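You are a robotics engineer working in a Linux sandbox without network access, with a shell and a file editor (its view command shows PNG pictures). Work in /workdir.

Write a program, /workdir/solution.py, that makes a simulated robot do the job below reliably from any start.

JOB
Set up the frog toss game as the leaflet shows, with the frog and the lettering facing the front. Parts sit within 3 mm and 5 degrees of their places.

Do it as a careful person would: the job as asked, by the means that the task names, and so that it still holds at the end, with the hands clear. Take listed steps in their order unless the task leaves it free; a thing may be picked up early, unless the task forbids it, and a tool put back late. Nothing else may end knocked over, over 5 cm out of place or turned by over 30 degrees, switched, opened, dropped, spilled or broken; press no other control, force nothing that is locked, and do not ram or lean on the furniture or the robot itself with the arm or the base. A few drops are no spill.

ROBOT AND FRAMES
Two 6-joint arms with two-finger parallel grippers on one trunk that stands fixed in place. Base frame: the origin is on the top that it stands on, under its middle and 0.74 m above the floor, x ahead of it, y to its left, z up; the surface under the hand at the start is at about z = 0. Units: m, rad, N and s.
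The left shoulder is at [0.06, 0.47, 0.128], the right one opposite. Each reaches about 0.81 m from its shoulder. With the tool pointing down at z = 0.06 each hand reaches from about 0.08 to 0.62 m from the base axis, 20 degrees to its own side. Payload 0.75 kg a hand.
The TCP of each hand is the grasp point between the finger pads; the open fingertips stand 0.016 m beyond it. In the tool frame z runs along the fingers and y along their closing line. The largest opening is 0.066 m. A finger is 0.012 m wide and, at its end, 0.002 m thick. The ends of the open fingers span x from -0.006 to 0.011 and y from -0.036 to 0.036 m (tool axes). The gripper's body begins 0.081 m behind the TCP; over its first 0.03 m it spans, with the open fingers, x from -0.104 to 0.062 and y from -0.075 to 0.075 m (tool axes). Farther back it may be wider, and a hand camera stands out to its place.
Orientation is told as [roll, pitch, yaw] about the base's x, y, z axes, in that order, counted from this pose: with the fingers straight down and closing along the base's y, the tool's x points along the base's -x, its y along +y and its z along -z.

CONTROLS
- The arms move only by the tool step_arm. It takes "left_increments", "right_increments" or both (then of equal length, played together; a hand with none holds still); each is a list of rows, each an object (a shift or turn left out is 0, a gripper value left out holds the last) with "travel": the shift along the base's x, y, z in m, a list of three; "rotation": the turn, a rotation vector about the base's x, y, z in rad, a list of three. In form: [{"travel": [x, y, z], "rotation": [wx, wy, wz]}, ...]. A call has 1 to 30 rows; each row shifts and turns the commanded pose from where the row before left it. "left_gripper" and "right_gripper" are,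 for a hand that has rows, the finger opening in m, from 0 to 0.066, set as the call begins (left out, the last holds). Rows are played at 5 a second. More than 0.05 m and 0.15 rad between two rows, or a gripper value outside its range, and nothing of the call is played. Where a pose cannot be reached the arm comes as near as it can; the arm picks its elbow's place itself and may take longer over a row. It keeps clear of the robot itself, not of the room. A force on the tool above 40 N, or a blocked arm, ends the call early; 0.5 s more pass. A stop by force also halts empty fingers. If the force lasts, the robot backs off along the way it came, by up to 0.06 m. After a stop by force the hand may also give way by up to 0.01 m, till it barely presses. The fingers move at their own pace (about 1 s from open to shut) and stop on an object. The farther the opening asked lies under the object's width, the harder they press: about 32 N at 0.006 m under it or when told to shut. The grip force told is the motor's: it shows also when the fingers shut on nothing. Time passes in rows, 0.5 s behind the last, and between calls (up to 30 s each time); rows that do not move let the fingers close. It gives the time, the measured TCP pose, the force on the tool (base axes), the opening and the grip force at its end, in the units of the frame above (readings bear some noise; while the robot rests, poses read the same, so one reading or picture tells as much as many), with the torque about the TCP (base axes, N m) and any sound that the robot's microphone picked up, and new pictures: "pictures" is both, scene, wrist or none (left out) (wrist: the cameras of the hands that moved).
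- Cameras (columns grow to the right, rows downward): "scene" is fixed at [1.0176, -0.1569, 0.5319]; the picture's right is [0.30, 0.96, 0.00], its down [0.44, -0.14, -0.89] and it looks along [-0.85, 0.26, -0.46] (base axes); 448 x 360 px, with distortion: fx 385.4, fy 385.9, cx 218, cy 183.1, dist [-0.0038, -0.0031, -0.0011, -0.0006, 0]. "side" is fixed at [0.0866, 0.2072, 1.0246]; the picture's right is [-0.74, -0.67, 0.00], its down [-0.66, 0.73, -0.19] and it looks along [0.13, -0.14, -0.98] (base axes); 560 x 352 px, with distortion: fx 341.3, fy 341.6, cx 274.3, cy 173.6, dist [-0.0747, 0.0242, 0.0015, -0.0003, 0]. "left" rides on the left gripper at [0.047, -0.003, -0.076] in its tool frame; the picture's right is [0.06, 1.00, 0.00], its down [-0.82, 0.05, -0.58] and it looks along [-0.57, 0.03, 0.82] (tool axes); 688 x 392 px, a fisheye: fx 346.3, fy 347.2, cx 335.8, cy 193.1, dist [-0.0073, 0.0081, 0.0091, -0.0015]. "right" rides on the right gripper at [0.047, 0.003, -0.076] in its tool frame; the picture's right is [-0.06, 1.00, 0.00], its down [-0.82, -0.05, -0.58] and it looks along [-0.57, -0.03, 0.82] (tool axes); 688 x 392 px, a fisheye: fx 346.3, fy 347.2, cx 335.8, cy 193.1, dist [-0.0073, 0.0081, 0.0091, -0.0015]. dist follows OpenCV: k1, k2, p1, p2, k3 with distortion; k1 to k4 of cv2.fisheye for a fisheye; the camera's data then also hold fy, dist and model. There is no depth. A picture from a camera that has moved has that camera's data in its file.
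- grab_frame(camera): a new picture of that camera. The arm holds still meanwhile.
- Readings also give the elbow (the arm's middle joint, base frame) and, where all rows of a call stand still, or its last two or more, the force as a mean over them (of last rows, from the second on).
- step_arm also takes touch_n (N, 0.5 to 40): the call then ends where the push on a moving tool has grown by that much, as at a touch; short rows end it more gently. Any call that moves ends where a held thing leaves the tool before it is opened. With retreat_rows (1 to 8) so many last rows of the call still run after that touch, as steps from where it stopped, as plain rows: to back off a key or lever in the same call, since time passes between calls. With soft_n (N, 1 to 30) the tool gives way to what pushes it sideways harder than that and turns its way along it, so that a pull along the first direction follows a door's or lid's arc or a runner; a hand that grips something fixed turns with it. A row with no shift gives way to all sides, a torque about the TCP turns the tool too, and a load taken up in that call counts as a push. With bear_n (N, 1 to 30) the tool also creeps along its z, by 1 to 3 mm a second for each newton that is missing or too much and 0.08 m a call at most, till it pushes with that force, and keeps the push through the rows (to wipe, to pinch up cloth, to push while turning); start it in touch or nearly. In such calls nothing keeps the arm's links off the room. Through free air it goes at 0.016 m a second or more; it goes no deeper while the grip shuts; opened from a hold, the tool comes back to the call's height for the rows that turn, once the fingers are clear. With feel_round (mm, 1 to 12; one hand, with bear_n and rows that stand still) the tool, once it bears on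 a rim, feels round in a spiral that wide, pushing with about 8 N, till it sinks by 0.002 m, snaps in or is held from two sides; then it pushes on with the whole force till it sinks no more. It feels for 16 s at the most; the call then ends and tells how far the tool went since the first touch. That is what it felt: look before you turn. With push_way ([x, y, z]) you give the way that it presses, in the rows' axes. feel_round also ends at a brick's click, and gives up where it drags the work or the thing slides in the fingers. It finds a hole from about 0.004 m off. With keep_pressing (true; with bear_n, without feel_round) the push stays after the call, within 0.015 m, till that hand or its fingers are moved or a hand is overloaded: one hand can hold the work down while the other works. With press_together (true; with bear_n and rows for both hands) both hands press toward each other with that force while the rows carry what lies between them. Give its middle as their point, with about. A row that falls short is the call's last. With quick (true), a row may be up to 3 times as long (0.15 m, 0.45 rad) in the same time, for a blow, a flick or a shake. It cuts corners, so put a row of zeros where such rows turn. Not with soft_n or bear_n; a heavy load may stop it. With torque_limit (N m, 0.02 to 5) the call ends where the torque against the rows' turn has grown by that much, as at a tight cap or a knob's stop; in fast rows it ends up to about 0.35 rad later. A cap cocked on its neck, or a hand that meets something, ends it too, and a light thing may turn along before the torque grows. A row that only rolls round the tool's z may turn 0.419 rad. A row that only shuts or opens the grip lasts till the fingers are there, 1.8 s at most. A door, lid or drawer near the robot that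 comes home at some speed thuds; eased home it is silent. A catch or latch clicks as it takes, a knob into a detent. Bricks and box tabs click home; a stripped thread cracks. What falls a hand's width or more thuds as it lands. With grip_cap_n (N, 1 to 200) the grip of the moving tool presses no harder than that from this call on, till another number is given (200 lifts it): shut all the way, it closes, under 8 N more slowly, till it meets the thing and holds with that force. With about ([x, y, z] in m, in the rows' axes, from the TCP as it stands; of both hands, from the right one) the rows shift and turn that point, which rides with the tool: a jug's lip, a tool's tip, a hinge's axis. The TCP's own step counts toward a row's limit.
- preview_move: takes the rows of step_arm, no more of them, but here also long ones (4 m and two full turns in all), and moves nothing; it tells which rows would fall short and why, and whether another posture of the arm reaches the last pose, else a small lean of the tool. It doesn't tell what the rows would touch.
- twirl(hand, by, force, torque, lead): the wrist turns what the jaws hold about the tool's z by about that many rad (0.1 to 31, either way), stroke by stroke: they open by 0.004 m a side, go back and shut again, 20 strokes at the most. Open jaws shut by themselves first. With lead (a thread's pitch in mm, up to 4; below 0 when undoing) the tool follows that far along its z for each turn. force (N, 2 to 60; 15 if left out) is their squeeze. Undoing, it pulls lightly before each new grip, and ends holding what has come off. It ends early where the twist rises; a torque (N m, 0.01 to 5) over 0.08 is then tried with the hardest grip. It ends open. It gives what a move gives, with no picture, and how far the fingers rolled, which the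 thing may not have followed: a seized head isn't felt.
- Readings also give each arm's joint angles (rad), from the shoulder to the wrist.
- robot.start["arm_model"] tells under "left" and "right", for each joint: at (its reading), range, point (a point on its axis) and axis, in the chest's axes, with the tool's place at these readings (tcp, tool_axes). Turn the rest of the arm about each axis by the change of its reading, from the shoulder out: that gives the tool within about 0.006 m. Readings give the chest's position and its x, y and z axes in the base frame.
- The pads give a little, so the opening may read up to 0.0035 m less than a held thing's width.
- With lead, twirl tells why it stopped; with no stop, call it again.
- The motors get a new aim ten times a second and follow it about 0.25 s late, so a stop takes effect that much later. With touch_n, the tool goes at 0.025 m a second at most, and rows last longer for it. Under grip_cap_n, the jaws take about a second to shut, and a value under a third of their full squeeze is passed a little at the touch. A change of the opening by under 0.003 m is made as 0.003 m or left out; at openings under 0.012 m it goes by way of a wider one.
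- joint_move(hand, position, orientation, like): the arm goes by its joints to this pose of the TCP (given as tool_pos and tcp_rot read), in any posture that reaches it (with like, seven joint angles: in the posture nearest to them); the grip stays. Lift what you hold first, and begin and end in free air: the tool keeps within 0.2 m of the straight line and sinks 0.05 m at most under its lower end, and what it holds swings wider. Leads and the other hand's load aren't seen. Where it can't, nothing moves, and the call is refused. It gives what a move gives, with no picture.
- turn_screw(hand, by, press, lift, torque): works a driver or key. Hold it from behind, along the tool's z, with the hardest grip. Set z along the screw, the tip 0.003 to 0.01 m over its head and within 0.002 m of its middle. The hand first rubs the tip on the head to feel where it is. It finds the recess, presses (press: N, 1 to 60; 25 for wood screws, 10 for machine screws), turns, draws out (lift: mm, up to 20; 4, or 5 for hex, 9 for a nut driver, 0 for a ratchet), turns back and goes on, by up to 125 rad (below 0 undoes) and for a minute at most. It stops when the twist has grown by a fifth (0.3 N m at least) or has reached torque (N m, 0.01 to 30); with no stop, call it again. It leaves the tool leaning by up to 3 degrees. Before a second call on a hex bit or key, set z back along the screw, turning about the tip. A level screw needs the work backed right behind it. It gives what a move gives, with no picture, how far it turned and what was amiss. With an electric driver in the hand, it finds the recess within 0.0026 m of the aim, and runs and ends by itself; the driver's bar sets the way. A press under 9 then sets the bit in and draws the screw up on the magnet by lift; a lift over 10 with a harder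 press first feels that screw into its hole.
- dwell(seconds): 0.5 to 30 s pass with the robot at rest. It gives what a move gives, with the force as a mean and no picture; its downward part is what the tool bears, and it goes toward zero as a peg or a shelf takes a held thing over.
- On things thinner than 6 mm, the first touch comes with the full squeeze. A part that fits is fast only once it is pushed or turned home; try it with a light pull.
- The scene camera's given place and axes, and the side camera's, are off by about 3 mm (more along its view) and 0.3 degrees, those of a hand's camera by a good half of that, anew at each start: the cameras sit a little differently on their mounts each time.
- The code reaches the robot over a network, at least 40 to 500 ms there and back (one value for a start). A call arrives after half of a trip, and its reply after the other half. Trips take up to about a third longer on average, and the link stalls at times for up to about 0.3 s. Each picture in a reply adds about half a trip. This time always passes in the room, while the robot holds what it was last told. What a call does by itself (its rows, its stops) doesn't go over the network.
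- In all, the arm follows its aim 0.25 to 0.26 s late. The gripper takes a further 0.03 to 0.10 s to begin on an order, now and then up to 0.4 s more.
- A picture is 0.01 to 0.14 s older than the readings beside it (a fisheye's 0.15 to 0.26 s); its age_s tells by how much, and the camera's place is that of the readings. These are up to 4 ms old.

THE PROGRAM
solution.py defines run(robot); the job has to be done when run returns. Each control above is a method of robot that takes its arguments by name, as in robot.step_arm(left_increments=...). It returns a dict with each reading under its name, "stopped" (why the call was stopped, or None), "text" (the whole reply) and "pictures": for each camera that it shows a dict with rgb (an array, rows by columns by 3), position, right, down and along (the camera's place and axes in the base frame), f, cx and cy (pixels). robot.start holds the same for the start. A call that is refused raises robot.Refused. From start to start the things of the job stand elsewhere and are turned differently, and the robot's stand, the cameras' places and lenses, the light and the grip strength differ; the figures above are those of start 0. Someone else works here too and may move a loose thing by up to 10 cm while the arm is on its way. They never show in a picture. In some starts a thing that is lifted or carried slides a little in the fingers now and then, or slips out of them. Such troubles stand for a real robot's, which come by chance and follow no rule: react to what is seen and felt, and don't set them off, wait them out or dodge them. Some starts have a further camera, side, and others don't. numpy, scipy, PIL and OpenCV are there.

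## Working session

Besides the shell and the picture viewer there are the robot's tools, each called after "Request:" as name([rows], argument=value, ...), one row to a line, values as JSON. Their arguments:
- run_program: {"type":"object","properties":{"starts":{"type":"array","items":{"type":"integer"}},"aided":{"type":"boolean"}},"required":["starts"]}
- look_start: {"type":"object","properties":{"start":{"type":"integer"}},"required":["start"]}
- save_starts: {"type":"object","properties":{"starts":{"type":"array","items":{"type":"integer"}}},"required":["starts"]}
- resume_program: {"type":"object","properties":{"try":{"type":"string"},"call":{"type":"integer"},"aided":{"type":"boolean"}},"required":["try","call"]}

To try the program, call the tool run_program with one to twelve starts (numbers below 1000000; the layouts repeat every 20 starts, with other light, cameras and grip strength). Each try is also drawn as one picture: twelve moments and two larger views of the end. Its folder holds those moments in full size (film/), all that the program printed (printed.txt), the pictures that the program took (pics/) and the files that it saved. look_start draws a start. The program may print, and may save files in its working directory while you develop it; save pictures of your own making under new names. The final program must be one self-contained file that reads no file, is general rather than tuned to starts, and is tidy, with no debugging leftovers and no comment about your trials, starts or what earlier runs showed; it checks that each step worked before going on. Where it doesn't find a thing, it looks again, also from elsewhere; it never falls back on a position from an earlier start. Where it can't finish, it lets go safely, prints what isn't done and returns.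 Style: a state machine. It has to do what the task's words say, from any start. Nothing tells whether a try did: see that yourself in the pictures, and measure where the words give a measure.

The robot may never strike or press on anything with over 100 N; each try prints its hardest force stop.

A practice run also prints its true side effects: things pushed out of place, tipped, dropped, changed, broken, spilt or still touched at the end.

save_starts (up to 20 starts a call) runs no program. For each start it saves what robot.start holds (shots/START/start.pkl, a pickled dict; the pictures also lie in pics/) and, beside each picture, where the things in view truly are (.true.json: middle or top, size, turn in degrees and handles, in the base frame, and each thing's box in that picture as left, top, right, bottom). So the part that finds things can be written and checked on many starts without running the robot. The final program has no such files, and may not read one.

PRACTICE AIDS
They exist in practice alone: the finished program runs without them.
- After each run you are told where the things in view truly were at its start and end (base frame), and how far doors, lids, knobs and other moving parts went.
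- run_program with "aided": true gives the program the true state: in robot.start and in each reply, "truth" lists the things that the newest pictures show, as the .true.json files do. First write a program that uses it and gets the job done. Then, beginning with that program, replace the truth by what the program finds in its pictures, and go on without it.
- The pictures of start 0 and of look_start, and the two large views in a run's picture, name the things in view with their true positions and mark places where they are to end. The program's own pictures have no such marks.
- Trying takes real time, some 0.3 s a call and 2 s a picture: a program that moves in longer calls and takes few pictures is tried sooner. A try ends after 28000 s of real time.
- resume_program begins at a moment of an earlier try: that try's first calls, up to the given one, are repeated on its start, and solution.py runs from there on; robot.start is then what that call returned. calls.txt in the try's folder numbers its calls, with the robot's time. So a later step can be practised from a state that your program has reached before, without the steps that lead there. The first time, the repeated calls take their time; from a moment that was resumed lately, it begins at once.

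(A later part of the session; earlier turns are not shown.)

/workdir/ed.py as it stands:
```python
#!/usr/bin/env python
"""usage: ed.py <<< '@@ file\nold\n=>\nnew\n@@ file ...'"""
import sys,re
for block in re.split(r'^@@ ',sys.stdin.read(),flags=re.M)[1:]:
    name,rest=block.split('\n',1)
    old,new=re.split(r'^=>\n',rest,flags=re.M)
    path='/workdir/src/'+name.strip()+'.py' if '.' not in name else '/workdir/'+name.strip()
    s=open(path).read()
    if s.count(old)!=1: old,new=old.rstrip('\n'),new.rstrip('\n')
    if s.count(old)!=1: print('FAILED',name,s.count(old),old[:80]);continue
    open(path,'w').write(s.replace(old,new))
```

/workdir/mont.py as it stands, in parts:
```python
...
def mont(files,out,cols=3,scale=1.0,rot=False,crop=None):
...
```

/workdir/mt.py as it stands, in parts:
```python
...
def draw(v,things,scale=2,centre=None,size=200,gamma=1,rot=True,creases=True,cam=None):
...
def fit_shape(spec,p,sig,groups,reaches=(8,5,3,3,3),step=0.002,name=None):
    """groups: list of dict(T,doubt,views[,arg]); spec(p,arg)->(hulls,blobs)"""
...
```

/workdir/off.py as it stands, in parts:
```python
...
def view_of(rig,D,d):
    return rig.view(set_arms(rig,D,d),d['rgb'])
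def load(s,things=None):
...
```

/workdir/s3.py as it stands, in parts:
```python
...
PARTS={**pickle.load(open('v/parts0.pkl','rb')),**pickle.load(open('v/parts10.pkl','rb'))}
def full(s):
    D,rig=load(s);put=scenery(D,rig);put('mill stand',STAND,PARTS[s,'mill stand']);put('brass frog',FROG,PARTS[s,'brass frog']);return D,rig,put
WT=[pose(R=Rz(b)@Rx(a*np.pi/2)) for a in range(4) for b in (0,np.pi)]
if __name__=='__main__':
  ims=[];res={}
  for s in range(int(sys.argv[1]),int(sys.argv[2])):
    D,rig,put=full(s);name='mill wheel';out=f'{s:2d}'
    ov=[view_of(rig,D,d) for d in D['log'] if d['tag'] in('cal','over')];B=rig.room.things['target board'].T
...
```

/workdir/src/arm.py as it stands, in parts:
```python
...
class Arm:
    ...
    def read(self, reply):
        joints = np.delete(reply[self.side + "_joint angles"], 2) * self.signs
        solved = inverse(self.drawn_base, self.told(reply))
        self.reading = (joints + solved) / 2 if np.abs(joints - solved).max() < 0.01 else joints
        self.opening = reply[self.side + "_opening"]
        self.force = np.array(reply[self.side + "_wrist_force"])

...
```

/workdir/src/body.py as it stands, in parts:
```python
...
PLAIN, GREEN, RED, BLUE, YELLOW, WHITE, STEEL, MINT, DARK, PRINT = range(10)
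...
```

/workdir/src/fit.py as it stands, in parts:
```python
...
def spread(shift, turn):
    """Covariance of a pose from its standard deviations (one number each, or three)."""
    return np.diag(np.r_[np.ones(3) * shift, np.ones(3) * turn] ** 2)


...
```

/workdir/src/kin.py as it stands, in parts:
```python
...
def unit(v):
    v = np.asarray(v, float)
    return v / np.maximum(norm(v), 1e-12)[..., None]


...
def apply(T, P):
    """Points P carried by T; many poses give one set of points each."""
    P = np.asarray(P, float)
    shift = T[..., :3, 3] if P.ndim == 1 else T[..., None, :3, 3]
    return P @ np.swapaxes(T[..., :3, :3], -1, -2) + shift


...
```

```bash
cd /workdir && ./ed.py <<'EOF'
@@ search
        self.evidence[cv2.dilate(np.uint8(paints == paint).reshape(n, n), np.ones((3, 3))).ravel() > 0] = 0
=>
        self.evidence[cv2.dilate(np.uint8(explained(eye, P, far, paints, paint)).reshape(n, n), np.ones((3, 3))).ravel() > 0] = 0
@@ search
class Patch:
=>
def explained(eye, P, far, hit, paint):
    """Which sight lines through P, meeting a known thing's paint hit after far, could show a paint without it being there."""
    if paint in (WHITE, STEEL):
        return (hit != GREEN) & (eye[2] + np.minimum(far, 2) * unit(P - eye)[:, 2] > 0.0095)
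    return np.isin(hit, (paint, PRINT))


class Patch:
@@ search
~np.isin(hit, (paint, RED, PRINT, DARK)) & (on_desk | np.isfinite(far))
=>
~explained(eye, Q, far, hit, paint) & (hit != RED) & (on_desk | np.isfinite(far))
EOF
export OMP_NUM_THREADS=1; (python s3.py 0 10 & python s3.py 10 20; wait) 2>&1 | sort -n | cut -c1-110
cat > m2.py <<'EOF'
from s3 import *
import re
PARTS.update({**pickle.load(open('v/wheel0.pkl','rb')),**pickle.load(open('v/wheel10.pkl','rb'))})
what=sys.argv[1];name=dict(frog='brass frog',stand='mill stand',wheel='mill wheel',hoop='hoop 0')[what]
src=open(f'm_{what}.py').read();exec(src[src.index('P=dict'):src.index('if __name__')])
if what=='frog':
    P.update(px=22.3,py0=-23.4,py1=23.4,ph=7.1,pw=14,pd=18,pt=1,by=2.3,bz=24.5,bx=16.9,bl=24.2,bh=16.2,ba=-42.7,ly=-15.8,lz=33.3,lx=16.2,ll=16.3,lh=4.5,la=4.6,uy=-12.9,uz=44.1,ux=16.2,ul=16.3,uh=5.3,ua=-25,
      ex=9,ey=-9.9,ez=49.6,er=4.3,hx=14.4,hy=8.9,hz=15.3,hw=8.3,hl=14.4,hh=8.3,ha=-19.5,ax=14.2,ay=-8.5,az=25,fx=16.2,fy=-17.5,fr=4.2,mx=11.7,my=-13.9);sig={'*':2,'ba':10,'la':8,'ua':8,'ha':8,'pt':.7}
if what=='stand': P.update(ox=30.9,oy=25.9,h=3.9,iy=19.7,py=9,pz=45.8,ny=3,nz=33.5,cy=5,cz=42.5,gw=6,gl=12);sig={'*':1}
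if what=='wheel': sig={'*':1}
G=[]
for s in range(20):
    if what=='wheel' and s in (7,16): continue
    D,rig,put=full(s);vs=[view_of(rig,D,d) for d in D['log'] if d['tag']==name]
    for v in vs:v.doubt=spread(0.0005,0.002)
    G.append(dict(T=PARTS[s,name],doubt=spread(.003,.05),views=vs,name=name))
p=fit_shape(spec,P,sig,G,(6,5,4,3,3,3,3))
b=G[0]['body'];print(np.round([apply(g['T'],b.corners)[:,2].min()*1e3 for g in G],1))
mont([draw(v,[(g['body'],g['T'])],scale=1.5,centre=apply(g['T'],b.middle),size=170,gamma=.8,cam=c) for g in G[:6] for v,c in list(zip(g['views'],g['fit'].cameras))],f'v/m_{what}.png',cols=6)
EOF
(python m2.py frog & (python m2.py stand; python m2.py wheel); wait)
```

```text
 0 spot 1/14 [113.  27.   2.] | [4.  3.9 3.9] [0.22 0.14 0.89 0.24 0.22 0.29] [-1.  1.  2.] 1.3s | [6.3 3.4 2.
 1 spot 2/17 [-1. -3.  2.] | [5.2 2.7 1.8] [0.94 0.93 0.32 0.24 0.2  0.23] [-0.  0. -0.] 1.3s | [6.2 3.1 3. ] 
 2 spot 3/16 [-5.  2.  2.] | [5.5 5.1 5.1] [0.22 0.22 0.24 0.22 0.89 0.19] [-3.  0.  1.] 1.1s | [7.2 4.9 4.7] 
 3 spot 3/23 [-2.  0.  2.] | [7.6 5.7 5.3] [0.95 0.96 0.35 0.34 0.64 0.34] [-2.  2. -1.] 1.1s | [8.3 5.6 5.5] 
 4 spot 2/19 [0. 2. 2.] | [8.3 5.1 4.9] [0.94 0.3  0.3  0.27 0.24 0.3 ] [ 1. -1.  2.] 1.0s | [8.6 5.5 5.2] [0.
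 5 spot 2/14 [-4. 10.  2.] | [7.7 4.9 4.8] [0.94 0.35 0.3  0.3  0.23 0.28] [-1.  2.  0.] 1.1s | [8.9 7.  6. ] 
 6 spot 13/14 [ 29. -48.   2.] | [6.8 3.7 3.7] [0.94 0.32 0.34 0.34 0.28 0.39] [0. 0. 1.] 1.2s | [9.7 7.6 6.6]
 7 spot 3/21 [ 1. -1.  2.] | [5.4 3.4 3.2] [0.94 0.34 0.2  0.19 0.42 0.34] [-0.  0.  0.] 1.2s | [4.  3.2 2.2] 
 8 spot 3/23 [ 5. -1.  2.] | [8.3 6.4 5.4] [0.96 0.96 0.3  0.2  0.27 0.31] [ 2. -0.  2.] 1.2s | [8.8 6.3 5.8] 
 9 spot 4/16 [1. 1. 2.] | [8.9 6.1 5.7] [0.96 0.44 0.38 0.29 0.42 0.34] [ 1. -0.  1.] 1.2s | [9.2 6.4 6.2] [0.
10 spot 2/16 [ -6. -16.   2.] | [6.9 5.6 4.7] [0.98 0.98 0.36 0.28 0.27 0.39] [-2.  1.  2.] 1.1s | [8.6 6.  5.
11 spot 4/19 [-3.  1.  2.] | [4.1 4.  3.8] [0.34 0.25 0.3  0.97 0.25 0.31] [ 0.  0. -1.] 1.1s | [6.9 4.3 3.7] 
12 spot 3/13 [0. 7. 2.] | [8.6 6.4 5.4] [0.96 0.96 0.31 0.27 0.23 0.36] [-1.  0.  0.] 1.1s | [8.7 5.2 4.9] [0.
13 spot 2/16 [  7. -10.   2.] | [6.5 5.6 5.4] [0.91 0.35 0.28 0.26 0.31 0.44] [0. 0. 1.] 1.1s | [8.6 5.8 5.2] 
14 spot 3/23 [-15.  23.   2.] | [4.3 2.7 2.6] [0.96 0.3  0.25 0.12 0.22 0.3 ] [-2. -0.  1.] 1.0s | [8.8 5.8 5.
15 spot 2/24 [1. 4. 2.] | [6.3 5.5 5.3] [0.92 0.31 0.28 0.26 0.23 0.42] [ 1. -0.  0.] 1.1s | [7.5 4.7 4.6] [0.
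16 spot 4/15 [ 1. -2.  2.] | [4.8 4.8 4.5] [0.3  0.25 0.97 0.26 0.25 0.24] [ 0. -0.  1.] 1.2s | [2.5 2.4 2.4] 
17 spot 0/22 [97. 32.  2.] | [5.8 5.6 5.3] [0.28 0.19 0.25 0.37 0.3  0.28] [138.   3.   1.] 1.2s | [8.7 5.6 5.
18 spot 4/20 [1. 0. 2.] | [5.9 3.6 3.2] [0.96 0.94 0.53 0.25 0.21 0.26] [ 2. -1.  1.] 1.1s | [9.3 7.6 6.2] [0.
19 spot 6/20 [-4.  6.  2.] | [5.1 5.  5. ] [0.31 0.3  0.3  0.36 0.23 0.33] [134. -15.   6.] 1.3s | [6.6 4.4 3.
share [0.98 0.96 0.93 0.94 0.87 0.93 0.92 0.92 0.93 0.94 0.87 0.96 0.93 0.93] 0.93
ox=30.89, oy=25.92, h=3.68, ix=21.11, iy=19.61, p0=25.21, p1=30.91, py=8.92, pz=45.67, ny=2.99, nz=33.41, cy=4.84, cz=41.83, gx=28.04, gw=6.12, gl=12.18, gd=14.26, gt=1.02, ga=3.17?
[ 4.7 -0.9 -0.7 10.2 -0.4 10.3 -0.8 -0.9 -0.3 10.3 -0.8 10.5 -0.3  8.8 -0.6 10.1 10.6 10.2  0.  -0.2]
share [0.9  0.8  0.87 0.81 0.92 0.81 0.86 0.86 0.76 0.86 0.73 0.9  0.84 0.87] 0.85
px=22.26, py0=-21.43, py1=25.18, ph=7.31, pw=13.96, pd=18.41, by=3.88, bz=24.28, bx=16.72, bl=24.49, bh=16.65, ba=-43.33, ly=-14.19, lz=32.99, lx=16.04, ll=16.03, lh=5.14, la=3.47, uy=-11.01, uz=44.01, ux=16.11, ul=16.23, uh=5.25, ua=-25.55, ex=8.95, ey=-8.09, ez=49.53, er=4.40, hx=14.36, hy=10.81, hz=15.50, hw=8.36, hl=14.36, hh=8.22, ha=-20.08, ax=15.67, ay=-9.10, az=23.81, fx=16.28, fy=-16.08, fr=3.36, mx=11.17, my=-13.55, pt=1.11, pl=3.48
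[ 0.1 -1.7 -5.1 -0.  -1.3 -1.4 10.4 -1.8 10.1  9.9  0.1 -0.2 -2.  10.9 -0.5 -1.8 -1.1 10.2 -3.  10.8]
share [0.84 1.   1.   1.   1.   1.   0.98 1.   0.99 0.98 0.99 0.99 1.   0.99] 0.99
r=19.08, t=0.80, l=19.99, hr=4.97, hl=23.47, ar=2.20, al=35.90
[9.4 8.3 8.5 7.9 8.1 8.8 8.4 9.4 8.7 8.4 9.  8.7 9.  8.  8.8 8.7 9.3 8.9]
```

View /workdir/v/m_frog.png

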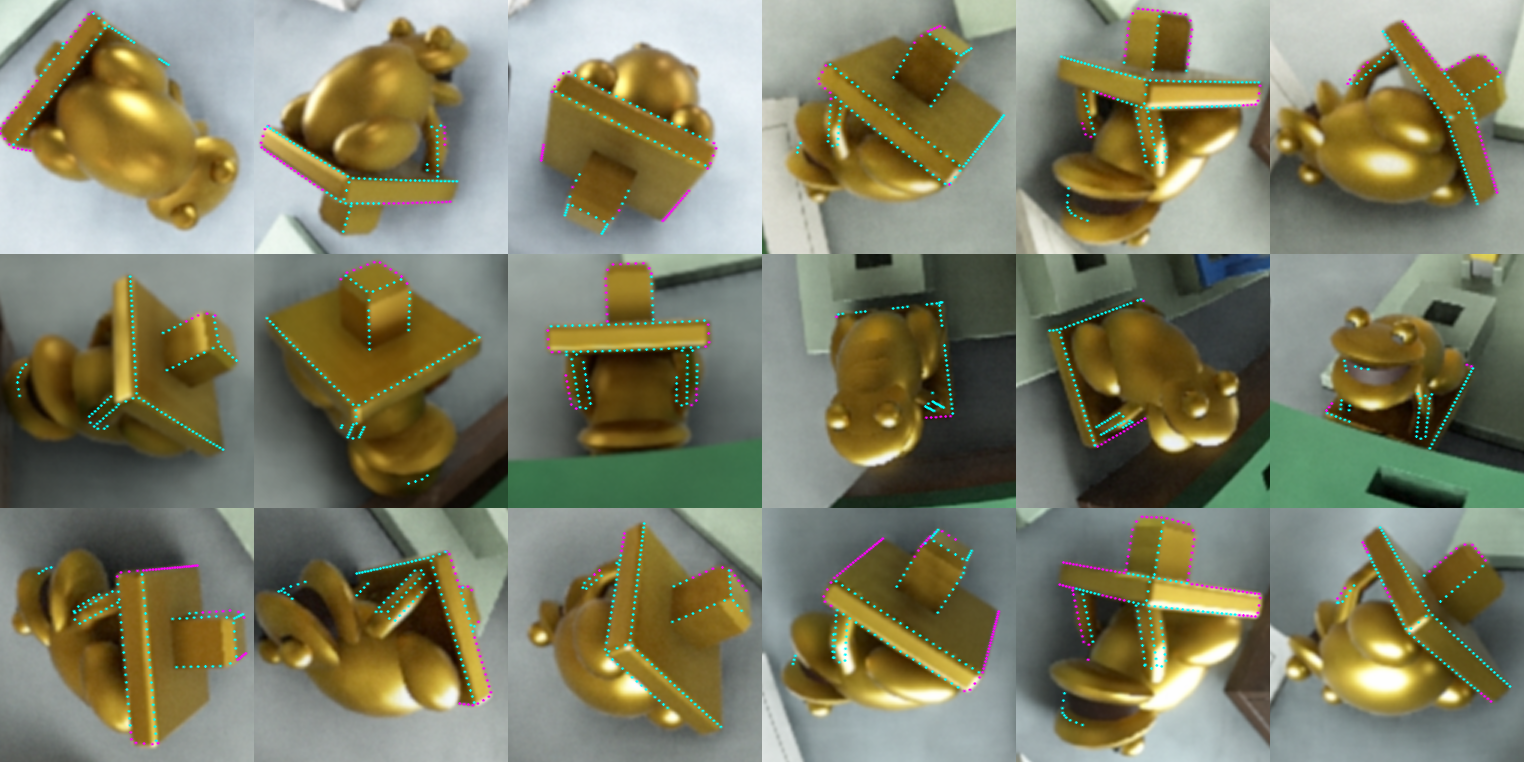

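```bash
cd /workdir && wc -l src/*.py && cat build.sh ed.py
```

```text
  152 src/arm.py
  178 src/body.py
   50 src/cam.py
  200 src/fit.py
  161 src/kin.py
  131 src/rig.py
  160 src/room.py
  118 src/search.py
  157 src/shapes.py
  111 src/survey.py
   66 src/x_base.py
   85 src/x_collect.py
 1569 total
#!/bin/bash
# usage: build.sh extra modules...
cd /workdir/src
out=""
for m in kin cam body fit shapes search arm room rig survey "$@"; do out="$out $m.py"; done
cat $out > ../solution.py
python -c "import ast;ast.parse(open('/workdir/solution.py').read())"
#!/usr/bin/env python
"""usage: ed.py <<< '@@ file\nold\n=>\nnew\n@@ file ...'"""
import sys,re
for block in re.split(r'^@@ ',sys.stdin.read(),flags=re.M)[1:]:
    name,rest=block.split('\n',1)
    old,new=re.split(r'^=>\n',rest,flags=re.M)
    path='/workdir/src/'+name.strip()+'.py' if '.' not in name else '/workdir/'+name.strip()
    s=open(path).read()
    if s.count(old)!=1: old,new=old.rstrip('\n'),new.rstrip('\n')
    if s.count(old)!=1: print('FAILED',name,s.count(old),old[:80]);continue
    open(path,'w').write(s.replace(old,new))
```

```bash
cd /workdir && cat src/kin.py src/cam.py src/body.py
```

```text
"""Sets up the frog toss game with two arms and their hand cameras.

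The hands look over the desk, and the arms are calibrated on the game table. Then each part goes
through the same states: find, pick, hand over if need be, carry, insert, release, check.
All poses are 4 x 4 matrices in the base frame, in metres, unless said otherwise.
"""
from functools import lru_cache
from itertools import combinations

import cv2
import numpy as np
from scipy.optimize import least_squares
from scipy.spatial import ConvexHull
from scipy.spatial.transform import Rotation


# ---------------------------------------------------------------- poses, one or many at a time

UP = np.array([0.0, 0.0, 1.0])
TOOL_DOWN = np.diag([-1.0, 1.0, -1.0])


def norm(v):
    return np.linalg.norm(v, axis=-1)


def unit(v):
    v = np.asarray(v, float)
    return v / np.maximum(norm(v), 1e-12)[..., None]


def rot(w):
    """Rotation matrix of a rotation vector."""
    return Rotation.from_rotvec(np.array(w, float)).as_matrix()


def rotvec(R):
    return Rotation.from_matrix(R[..., :3, :3]).as_rotvec()


def angle(A, B):
    """Angle between the orientations of two poses."""
    return np.arccos(np.clip((np.sum(A[..., :3, :3] * B[..., :3, :3], axis=(-1, -2)) - 1) / 2, -1, 1))


def about(axis, a):
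    i, j = (axis + 1) % 3, (axis + 2) % 3
    R = np.zeros(np.shape(a) + (3, 3))
    R[..., axis, axis] = 1
    R[..., i, i] = R[..., j, j] = np.cos(a)
    R[..., j, i] = np.sin(a)
    R[..., i, j] = -np.sin(a)
    return R


def Rx(a):
    return about(0, a)


def Ry(a):
    return about(1, a)


def Rz(a):
    return about(2, a)


def pose(p=(0, 0, 0), R=np.eye(3)):
    T = np.zeros(np.broadcast_shapes(np.shape(p)[:-1], R.shape[:-2]) + (4, 4))
    T[..., :3, :3], T[..., :3, 3], T[..., 3, 3] = R[..., :3, :3], p, 1
    return T


def inv(T):
    R = np.swapaxes(T[..., :3, :3], -1, -2)
    return pose(-(R @ T[..., :3, 3:])[..., 0], R)


def apply(T, P):
    """Points P carried by T; many poses give one set of points each."""
    P = np.asarray(P, float)
    shift = T[..., :3, 3] if P.ndim == 1 else T[..., None, :3, 3]
    return P @ np.swapaxes(T[..., :3, :3], -1, -2) + shift


def moved(T, shift=(0, 0, 0), turn=(0, 0, 0)):
    """T shifted, and turned about its own origin, both in the outer axes."""
    return pose(T[..., :3, 3] + shift, rot(turn) @ T[..., :3, :3])


def twist(A, B):
    """The shift and turn that take pose B to pose A."""
    return np.concatenate([A[..., :3, 3] - B[..., :3, 3], rotvec(A @ inv(B))], -1)


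def between(A, B, t):
    """The pose at share t of the straight way from A to B."""
    d = np.multiply.outer(t, twist(B, A))
    return moved(A, d[..., :3], d[..., 3:])


def yaw_of(T):
    return float(np.arctan2(T[1, 0], T[0, 0]))


def flat(x, y, yaw, z=0.0):
    return pose((x, y, z), Rz(yaw))


def grid(*axes):
    """Every combination of the values, as one flat array per axis."""
    return [a.ravel() for a in np.meshgrid(*axes, indexing="ij")]


# ---------------------------------------------------------------- arm kinematics

UPPER = np.array([0.05955, 0.0, 0.3])
FOREARM = 0.3
HAND = 0.1998


def forward(base, q):
    """Tool pose, and a point on and the direction of each joint's axis; base is the shoulder's pose."""
    shoulder = base[:3, 3]
    R0 = base[:3, :3] @ Rz(q[..., 0])
    R1 = R0 @ Ry(q[..., 1])
    R2 = R1 @ Ry(q[..., 2])
    R3 = R2 @ Rz(q[..., 3])
    R5 = R3 @ Ry(q[..., 4]) @ Rz(q[..., 5])
    elbow = shoulder + R1 @ UPPER
    wrist = elbow + R2[..., 2] * FOREARM
    shoulder = np.broadcast_to(shoulder, elbow.shape)
    points = np.stack([shoulder, shoulder, elbow, wrist, wrist, wrist], -2)
    axes = np.stack([R0[..., 2], R0[..., 1], R0[..., 1], R2[..., 2], R3[..., 1], R5[..., 2]], -2)
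    return pose(wrist + R5[..., 2] * HAND, R5), points, axes


def inverse(base, T):
    """Joint angles for a tool pose, with the elbow up; the arm is stretched where it can't reach."""
    T = inv(base) @ T
    w = T[..., :3, 3] - HAND * T[..., :3, 2]
    upper, lean = norm(UPPER), np.arctan2(UPPER[0], UPPER[2])
    bend = np.arccos(np.clip((norm(w) ** 2 - upper ** 2 - FOREARM ** 2) / (2 * upper * FOREARM), -1, 1))
    q0 = np.arctan2(w[..., 1], w[..., 0])
    q1 = (np.arctan2(norm(w[..., :2]), w[..., 2]) - lean
          - np.arctan2(FOREARM * np.sin(bend), upper + FOREARM * np.cos(bend)))
    q2 = bend + lean
    M = np.swapaxes(Rz(q0) @ Ry(q1 + q2), -1, -2) @ T[..., :3, :3]
    return np.stack([q0, q1, q2, np.arctan2(M[..., 1, 2], M[..., 0, 2]),
                     np.arccos(np.clip(M[..., 2, 2], -1, 1)), np.arctan2(M[..., 2, 1], -M[..., 2, 0])], -1)


def gravity(q):
    """Roughly the torque that the arm's own weight puts on each joint."""
    T, points, axes = forward(np.eye(4), q)
    masses = [(0.8, points[2] / 2), (0.6, (points[2] + points[3]) / 2), (0.8, points[3] + 0.08 * T[:3, 2])]
    torque = np.zeros(6)
    for k, (mass, centre) in enumerate(masses):
        borne_by = np.arange(6) <= (1, 2, 5)[k]
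        torque += borne_by * np.sum(axes * np.cross(centre - points, -9.81 * mass * UP), 1)
    return torque


# ---------------------------------------------------------------- pictures

class Lens:
    """The fisheye model of a hand camera."""

    def __init__(self, picture):
        self.f = np.array([picture["f"], picture.get("fy", picture["f"])], float)
        self.c = np.array([picture["cx"], picture["cy"]], float)
        self.k = np.array(picture["dist"], float)[:4]
        self.height, self.width = picture["rgb"].shape[:2]

    def _bent(self, t):
        k, s = self.k, t * t
        return t * (1 + s * (k[0] + s * (k[1] + s * (k[2] + s * k[3]))))

    def pixels(self, P):
        """Pixels of points given in the camera's axes."""
        r = np.hypot(P[..., 0], P[..., 1]) + 1e-12
        t = np.arctan2(r, P[..., 2])
        bent = self._bent(np.minimum(t, 1.5)) + np.maximum(t - 1.5, 0)
        return P[..., :2] * (bent / r)[..., None] * self.f + self.c

    def rays(self, uv):
        """Unit rays, in the camera's axes, of pixels."""
        m = (np.asarray(uv, float) - self.c) / self.f
        d = norm(m) + 1e-12
        t = d.copy()
        for _ in range(5):
            t += d - self._bent(t)
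        return np.concatenate([m * (np.sin(t) / d)[..., None], np.cos(t)[..., None]], axis=-1)


def camera_pose(picture):
    axes = np.array([picture["right"], picture["down"], picture["along"]], float).T
    u, _, vt = np.linalg.svd(axes)
    return pose(picture["position"], u @ vt)


def sample(image, uv):
    """Bilinear samples of an image at an array of pixels."""
    shape = uv.shape[:-1]
    m = uv.reshape(-1, 2).astype(np.float32)
    n = len(m)
    if n == 0:
        return np.zeros(shape + image.shape[2:], np.float32)
    m = np.concatenate([m, np.zeros((-n % 512, 2), np.float32)]).reshape(-1, 512, 2)
    out = cv2.remap(image, m, None, cv2.INTER_LINEAR, borderMode=cv2.BORDER_REPLICATE)
    return out.reshape((-1,) + image.shape[2:])[:n].reshape(shape + image.shape[2:])


# ---------------------------------------------------------------- rigid shapes

PLAIN, GREEN, RED, BLUE, YELLOW, WHITE, STEEL, MINT, DARK, PRINT = range(10)


class Body:
    """A rigid shape: convex hulls (paint, corners) and ellipsoids (paint, centre, 3 x 3 half axes).

    marks are outlines drawn on a face that looks along +z: points, and normals that leave the paint.
    """

    def __init__(self, hulls, blobs=(), marks=None, step=0.002):
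        self.hulls = [(paint, np.array(corners, float)) for paint, corners in hulls]
        self.blobs = [(paint, np.array(c, float), np.array(A, float)) for paint, c, A in blobs]
        self.marks, self.step = marks, step
        self.paints = np.array([s[0] for s in self.hulls + self.blobs])
        self.faces = [self._faces(corners) for _, corners in self.hulls]
        most = max(len(f) for f in self.faces)
        self.planes = np.array([np.resize(f, (most, 4)) for f in self.faces], np.float32)
        self.corners = np.vstack([c for _, c in self.hulls] + [c + ball(60) @ A.T for _, c, A in self.blobs])
        self.low, self.high = self.corners.min(0), self.corners.max(0)
        self.middle = (self.low + self.high) / 2
        self.radius = norm(self.corners - self.middle).max()
        self._edges, self._skins = None, {}

    @staticmethod
    def _faces(corners):
        faces = []
        for plane in ConvexHull(corners).equations:
            if all(np.abs(plane - other).max() > 1e-6 for other in faces):
                faces.append(plane)
        return np.array(faces)

    def edges(self):
        """Points along the hulls' edges: place, tangent, the two face normals and the paint."""
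        if self._edges is None:
            rows = []
            for (paint, corners), faces in zip(self.hulls, self.faces):
                on = np.abs(corners @ faces[:, :3].T + faces[:, 3]) < 1e-6
                for i, j in combinations(range(len(faces)), 2):
                    ends = corners[on[:, i] & on[:, j]]
                    if len(ends) < 2:
                        continue
                    tangent = unit(np.cross(faces[i, :3], faces[j, :3]))
                    a, b = ends[np.argmin(ends @ tangent)], ends[np.argmax(ends @ tangent)]
                    n = max(1, int(norm(b - a) / self.step))
                    rows += [np.r_[a + (b - a) * (k + 0.5) / n, tangent, faces[i, :3], faces[j, :3], paint]
                             for k in range(n)]
            e = np.array(rows)
            free = [self.distance(e[:, :3] + 3e-4 * unit(a - b * np.sum(a * b, 1)[:, None]) - 1e-4 * b) > 0
                    for a, b in ((e[:, 6:9], e[:, 9:12]), (e[:, 9:12], e[:, 6:9]))]
            self._edges = e[free[0] & free[1]]
        return self._edges

    def outline(self, eye):
        """What would show as an edge from eye: points, outward normals, paints, and which are creases."""
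        e = self.edges()
        sight = e[:, :3] - eye
        one, two = np.sum(e[:, 6:9] * sight, 1) < 0, np.sum(e[:, 9:12] * sight, 1) < 0
        keep = (one != two) | (one & (np.sum(e[:, 6:9] * e[:, 9:12], 1) < 0.6))
        e, sight = e[keep], sight[keep]
        out = unit(np.cross(e[:, 3:6], sight))
        out *= np.where(np.sum(out * (e[:, 6:9] + e[:, 9:12]), 1) < 0, -1, 1)[:, None]
        found = [(e[:, :3], out, e[:, 12], (one & two)[keep])]
        for paint, centre, A in self.blobs:
            back = np.linalg.inv(A)
            v = back @ (eye - centre)
            n = int(2 * np.pi * np.linalg.norm(A) / np.sqrt(3) / self.step)
            a = np.arange(n)[:, None] * 2 * np.pi / n
            u, w = across(v)
            s = v / (v @ v) + np.sqrt(max(0, 1 - 1 / (v @ v))) * (np.cos(a) * u + np.sin(a) * w)
            found.append((centre + s @ A.T, unit(s @ back), np.full(n, paint), np.zeros(n, bool)))
        P, out, paint, crease = (np.concatenate(x) for x in zip(*found))
        return P, out, paint.astype(int), crease

    def first_hit(self, eye, rays):
        """How far each unit ray goes before it meets the body, and the paint there."""
        far, paint = np.full(len(rays), np.inf), np.full(len(rays), -1)
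        to = self.middle - eye
        near = np.flatnonzero(rays @ to > np.sqrt(to @ to - self.radius ** 2)) \
            if to @ to > self.radius ** 2 else np.arange(len(rays))
        if len(near) == 0:
            return far, paint
        r = rays[near]
        normals = self.planes[..., :3].transpose(1, 0, 2)
        slope = normals @ r.T.astype(np.float32)
        slope[slope == 0] = 1e-12
        t = -(normals @ eye + self.planes[..., 3].T).astype(np.float32)[..., None] / slope
        enter, leave = np.where(slope < 0, t, -np.inf).max(0), np.where(slope > 0, t, np.inf).min(0)
        hits = [np.where((enter < leave) & (enter > 0), enter, np.inf)]
        for _, centre, A in self.blobs:
            back = np.linalg.inv(A)
            o, d = back @ (eye - centre), r @ back.T
            a, b = np.sum(d * d, 1), d @ o
            root = b * b - a * (o @ o - 1)
            hits.append(np.where((root > 0) & (b < 0), (-b - np.sqrt(np.abs(root))) / a, np.inf)[None])
        hits = np.vstack(hits)
        far[near] = hits.min(0)
        paint[near] = np.where(np.isfinite(far[near]), self.paints[hits.argmin(0)], -1)
        return far, paint

    def distance(self, P):
        """Signed distance of points from the body; never more than the true one."""
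        normals = self.planes[..., :3].transpose(1, 0, 2)
        d = (normals @ P.T.astype(np.float32) + self.planes[..., 3].T[..., None]).max(0).min(0)
        for _, centre, A in self.blobs:
            back = np.linalg.inv(A)
            s = (P - centre) @ back.T
            k = norm(s)
            d = np.minimum(d, k * (k - 1) / (norm(s @ back) + 1e-9))
        return d

    def skin(self, step, paint=None):
        """Points about a step apart that cover the surface."""
        if (step, paint) not in self._skins:
            points = [c + ball(int(5 * np.sum(A * A) / step ** 2) + 6) @ A.T
                      for p, c, A in self.blobs if paint in (None, p)]
            for (p, corners), faces in zip(self.hulls, self.faces):
                if paint not in (None, p):
                    continue
                points.insert(0, corners)
                for face in faces:
                    rim = corners[np.abs(corners @ face[:3] + face[3]) < 1e-6]
                    u, w = across(face[:3])
                    rim = rim[np.argsort(np.arctan2((rim - rim.mean(0)) @ w, (rim - rim.mean(0)) @ u))]
                    points += [np.linspace(a, b, int(norm(b - a) / step) + 2)
                               for a, b in zip(rim, np.roll(rim, 1, 0))]
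                    grid = np.array([rim.mean(0)]) + np.reshape([
                        a * u + b * w for a in np.arange(*np.sort((rim - rim.mean(0)) @ u)[[0, -1]], step)
                        for b in np.arange(*np.sort((rim - rim.mean(0)) @ w)[[0, -1]], step)], (-1, 3))
                    points.append(grid[(grid @ faces[:, :3].T + faces[:, 3]).max(1) < 1e-6])
            P = np.vstack(points)
            P = P[self.distance(P) > -0.001]
            self._skins[step, paint] = P[np.unique(np.round(P / (0.6 * step)), axis=0, return_index=True)[1]]
        return self._skins[step, paint]


def ball(n):
    """n directions spread evenly."""
    z = 1 - (2 * np.arange(n) + 1) / n
    a = np.arange(n) * np.pi * (3 - np.sqrt(5))
    return np.stack([np.sqrt(1 - z * z) * np.cos(a), np.sqrt(1 - z * z) * np.sin(a), z], 1)


def across(v):
    """Two unit vectors square to v and to each other."""
    u = unit(np.cross(v, np.eye(3)[np.argmin(np.abs(v))]))
    return u, np.cross(unit(v), u)


# Shapes are written in millimetres.

def box(x, y, z):
    return np.array([(a, b, c) for a in x for b in y for c in z]) / 1000


def plate(outline, y):
    """An outline in x and z, drawn out along y."""
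    return np.array([(a, b, c) for a, c in outline for b in y]) / 1000


def peg(x, y, length, width, depth, taper, lead):
    """A peg that hangs from z = 0 and narrows by taper a side over its last lead."""
    a, b = np.array([-length, length]) / 2, np.array([-width, width]) / 2
    return np.vstack([box(x + a, y + b, (0, lead - depth)),
                      box(x + a - np.sign(a) * taper, y + b - np.sign(b) * taper, (-depth,))])


def rod(a, b, radius, sides=8):
    u, w = across(np.subtract(b, a))
    ring = [radius * (np.cos(t) * u + np.sin(t) * w) for t in np.arange(sides) * 2 * np.pi / sides]
    return np.vstack([np.add(a, ring), np.add(b, ring)]) / 1000


def egg(paint, centre, radii, lean=0.0):
    return paint, np.array(centre) / 1000, Rx(lean) @ np.diag(radii) / 1000
```

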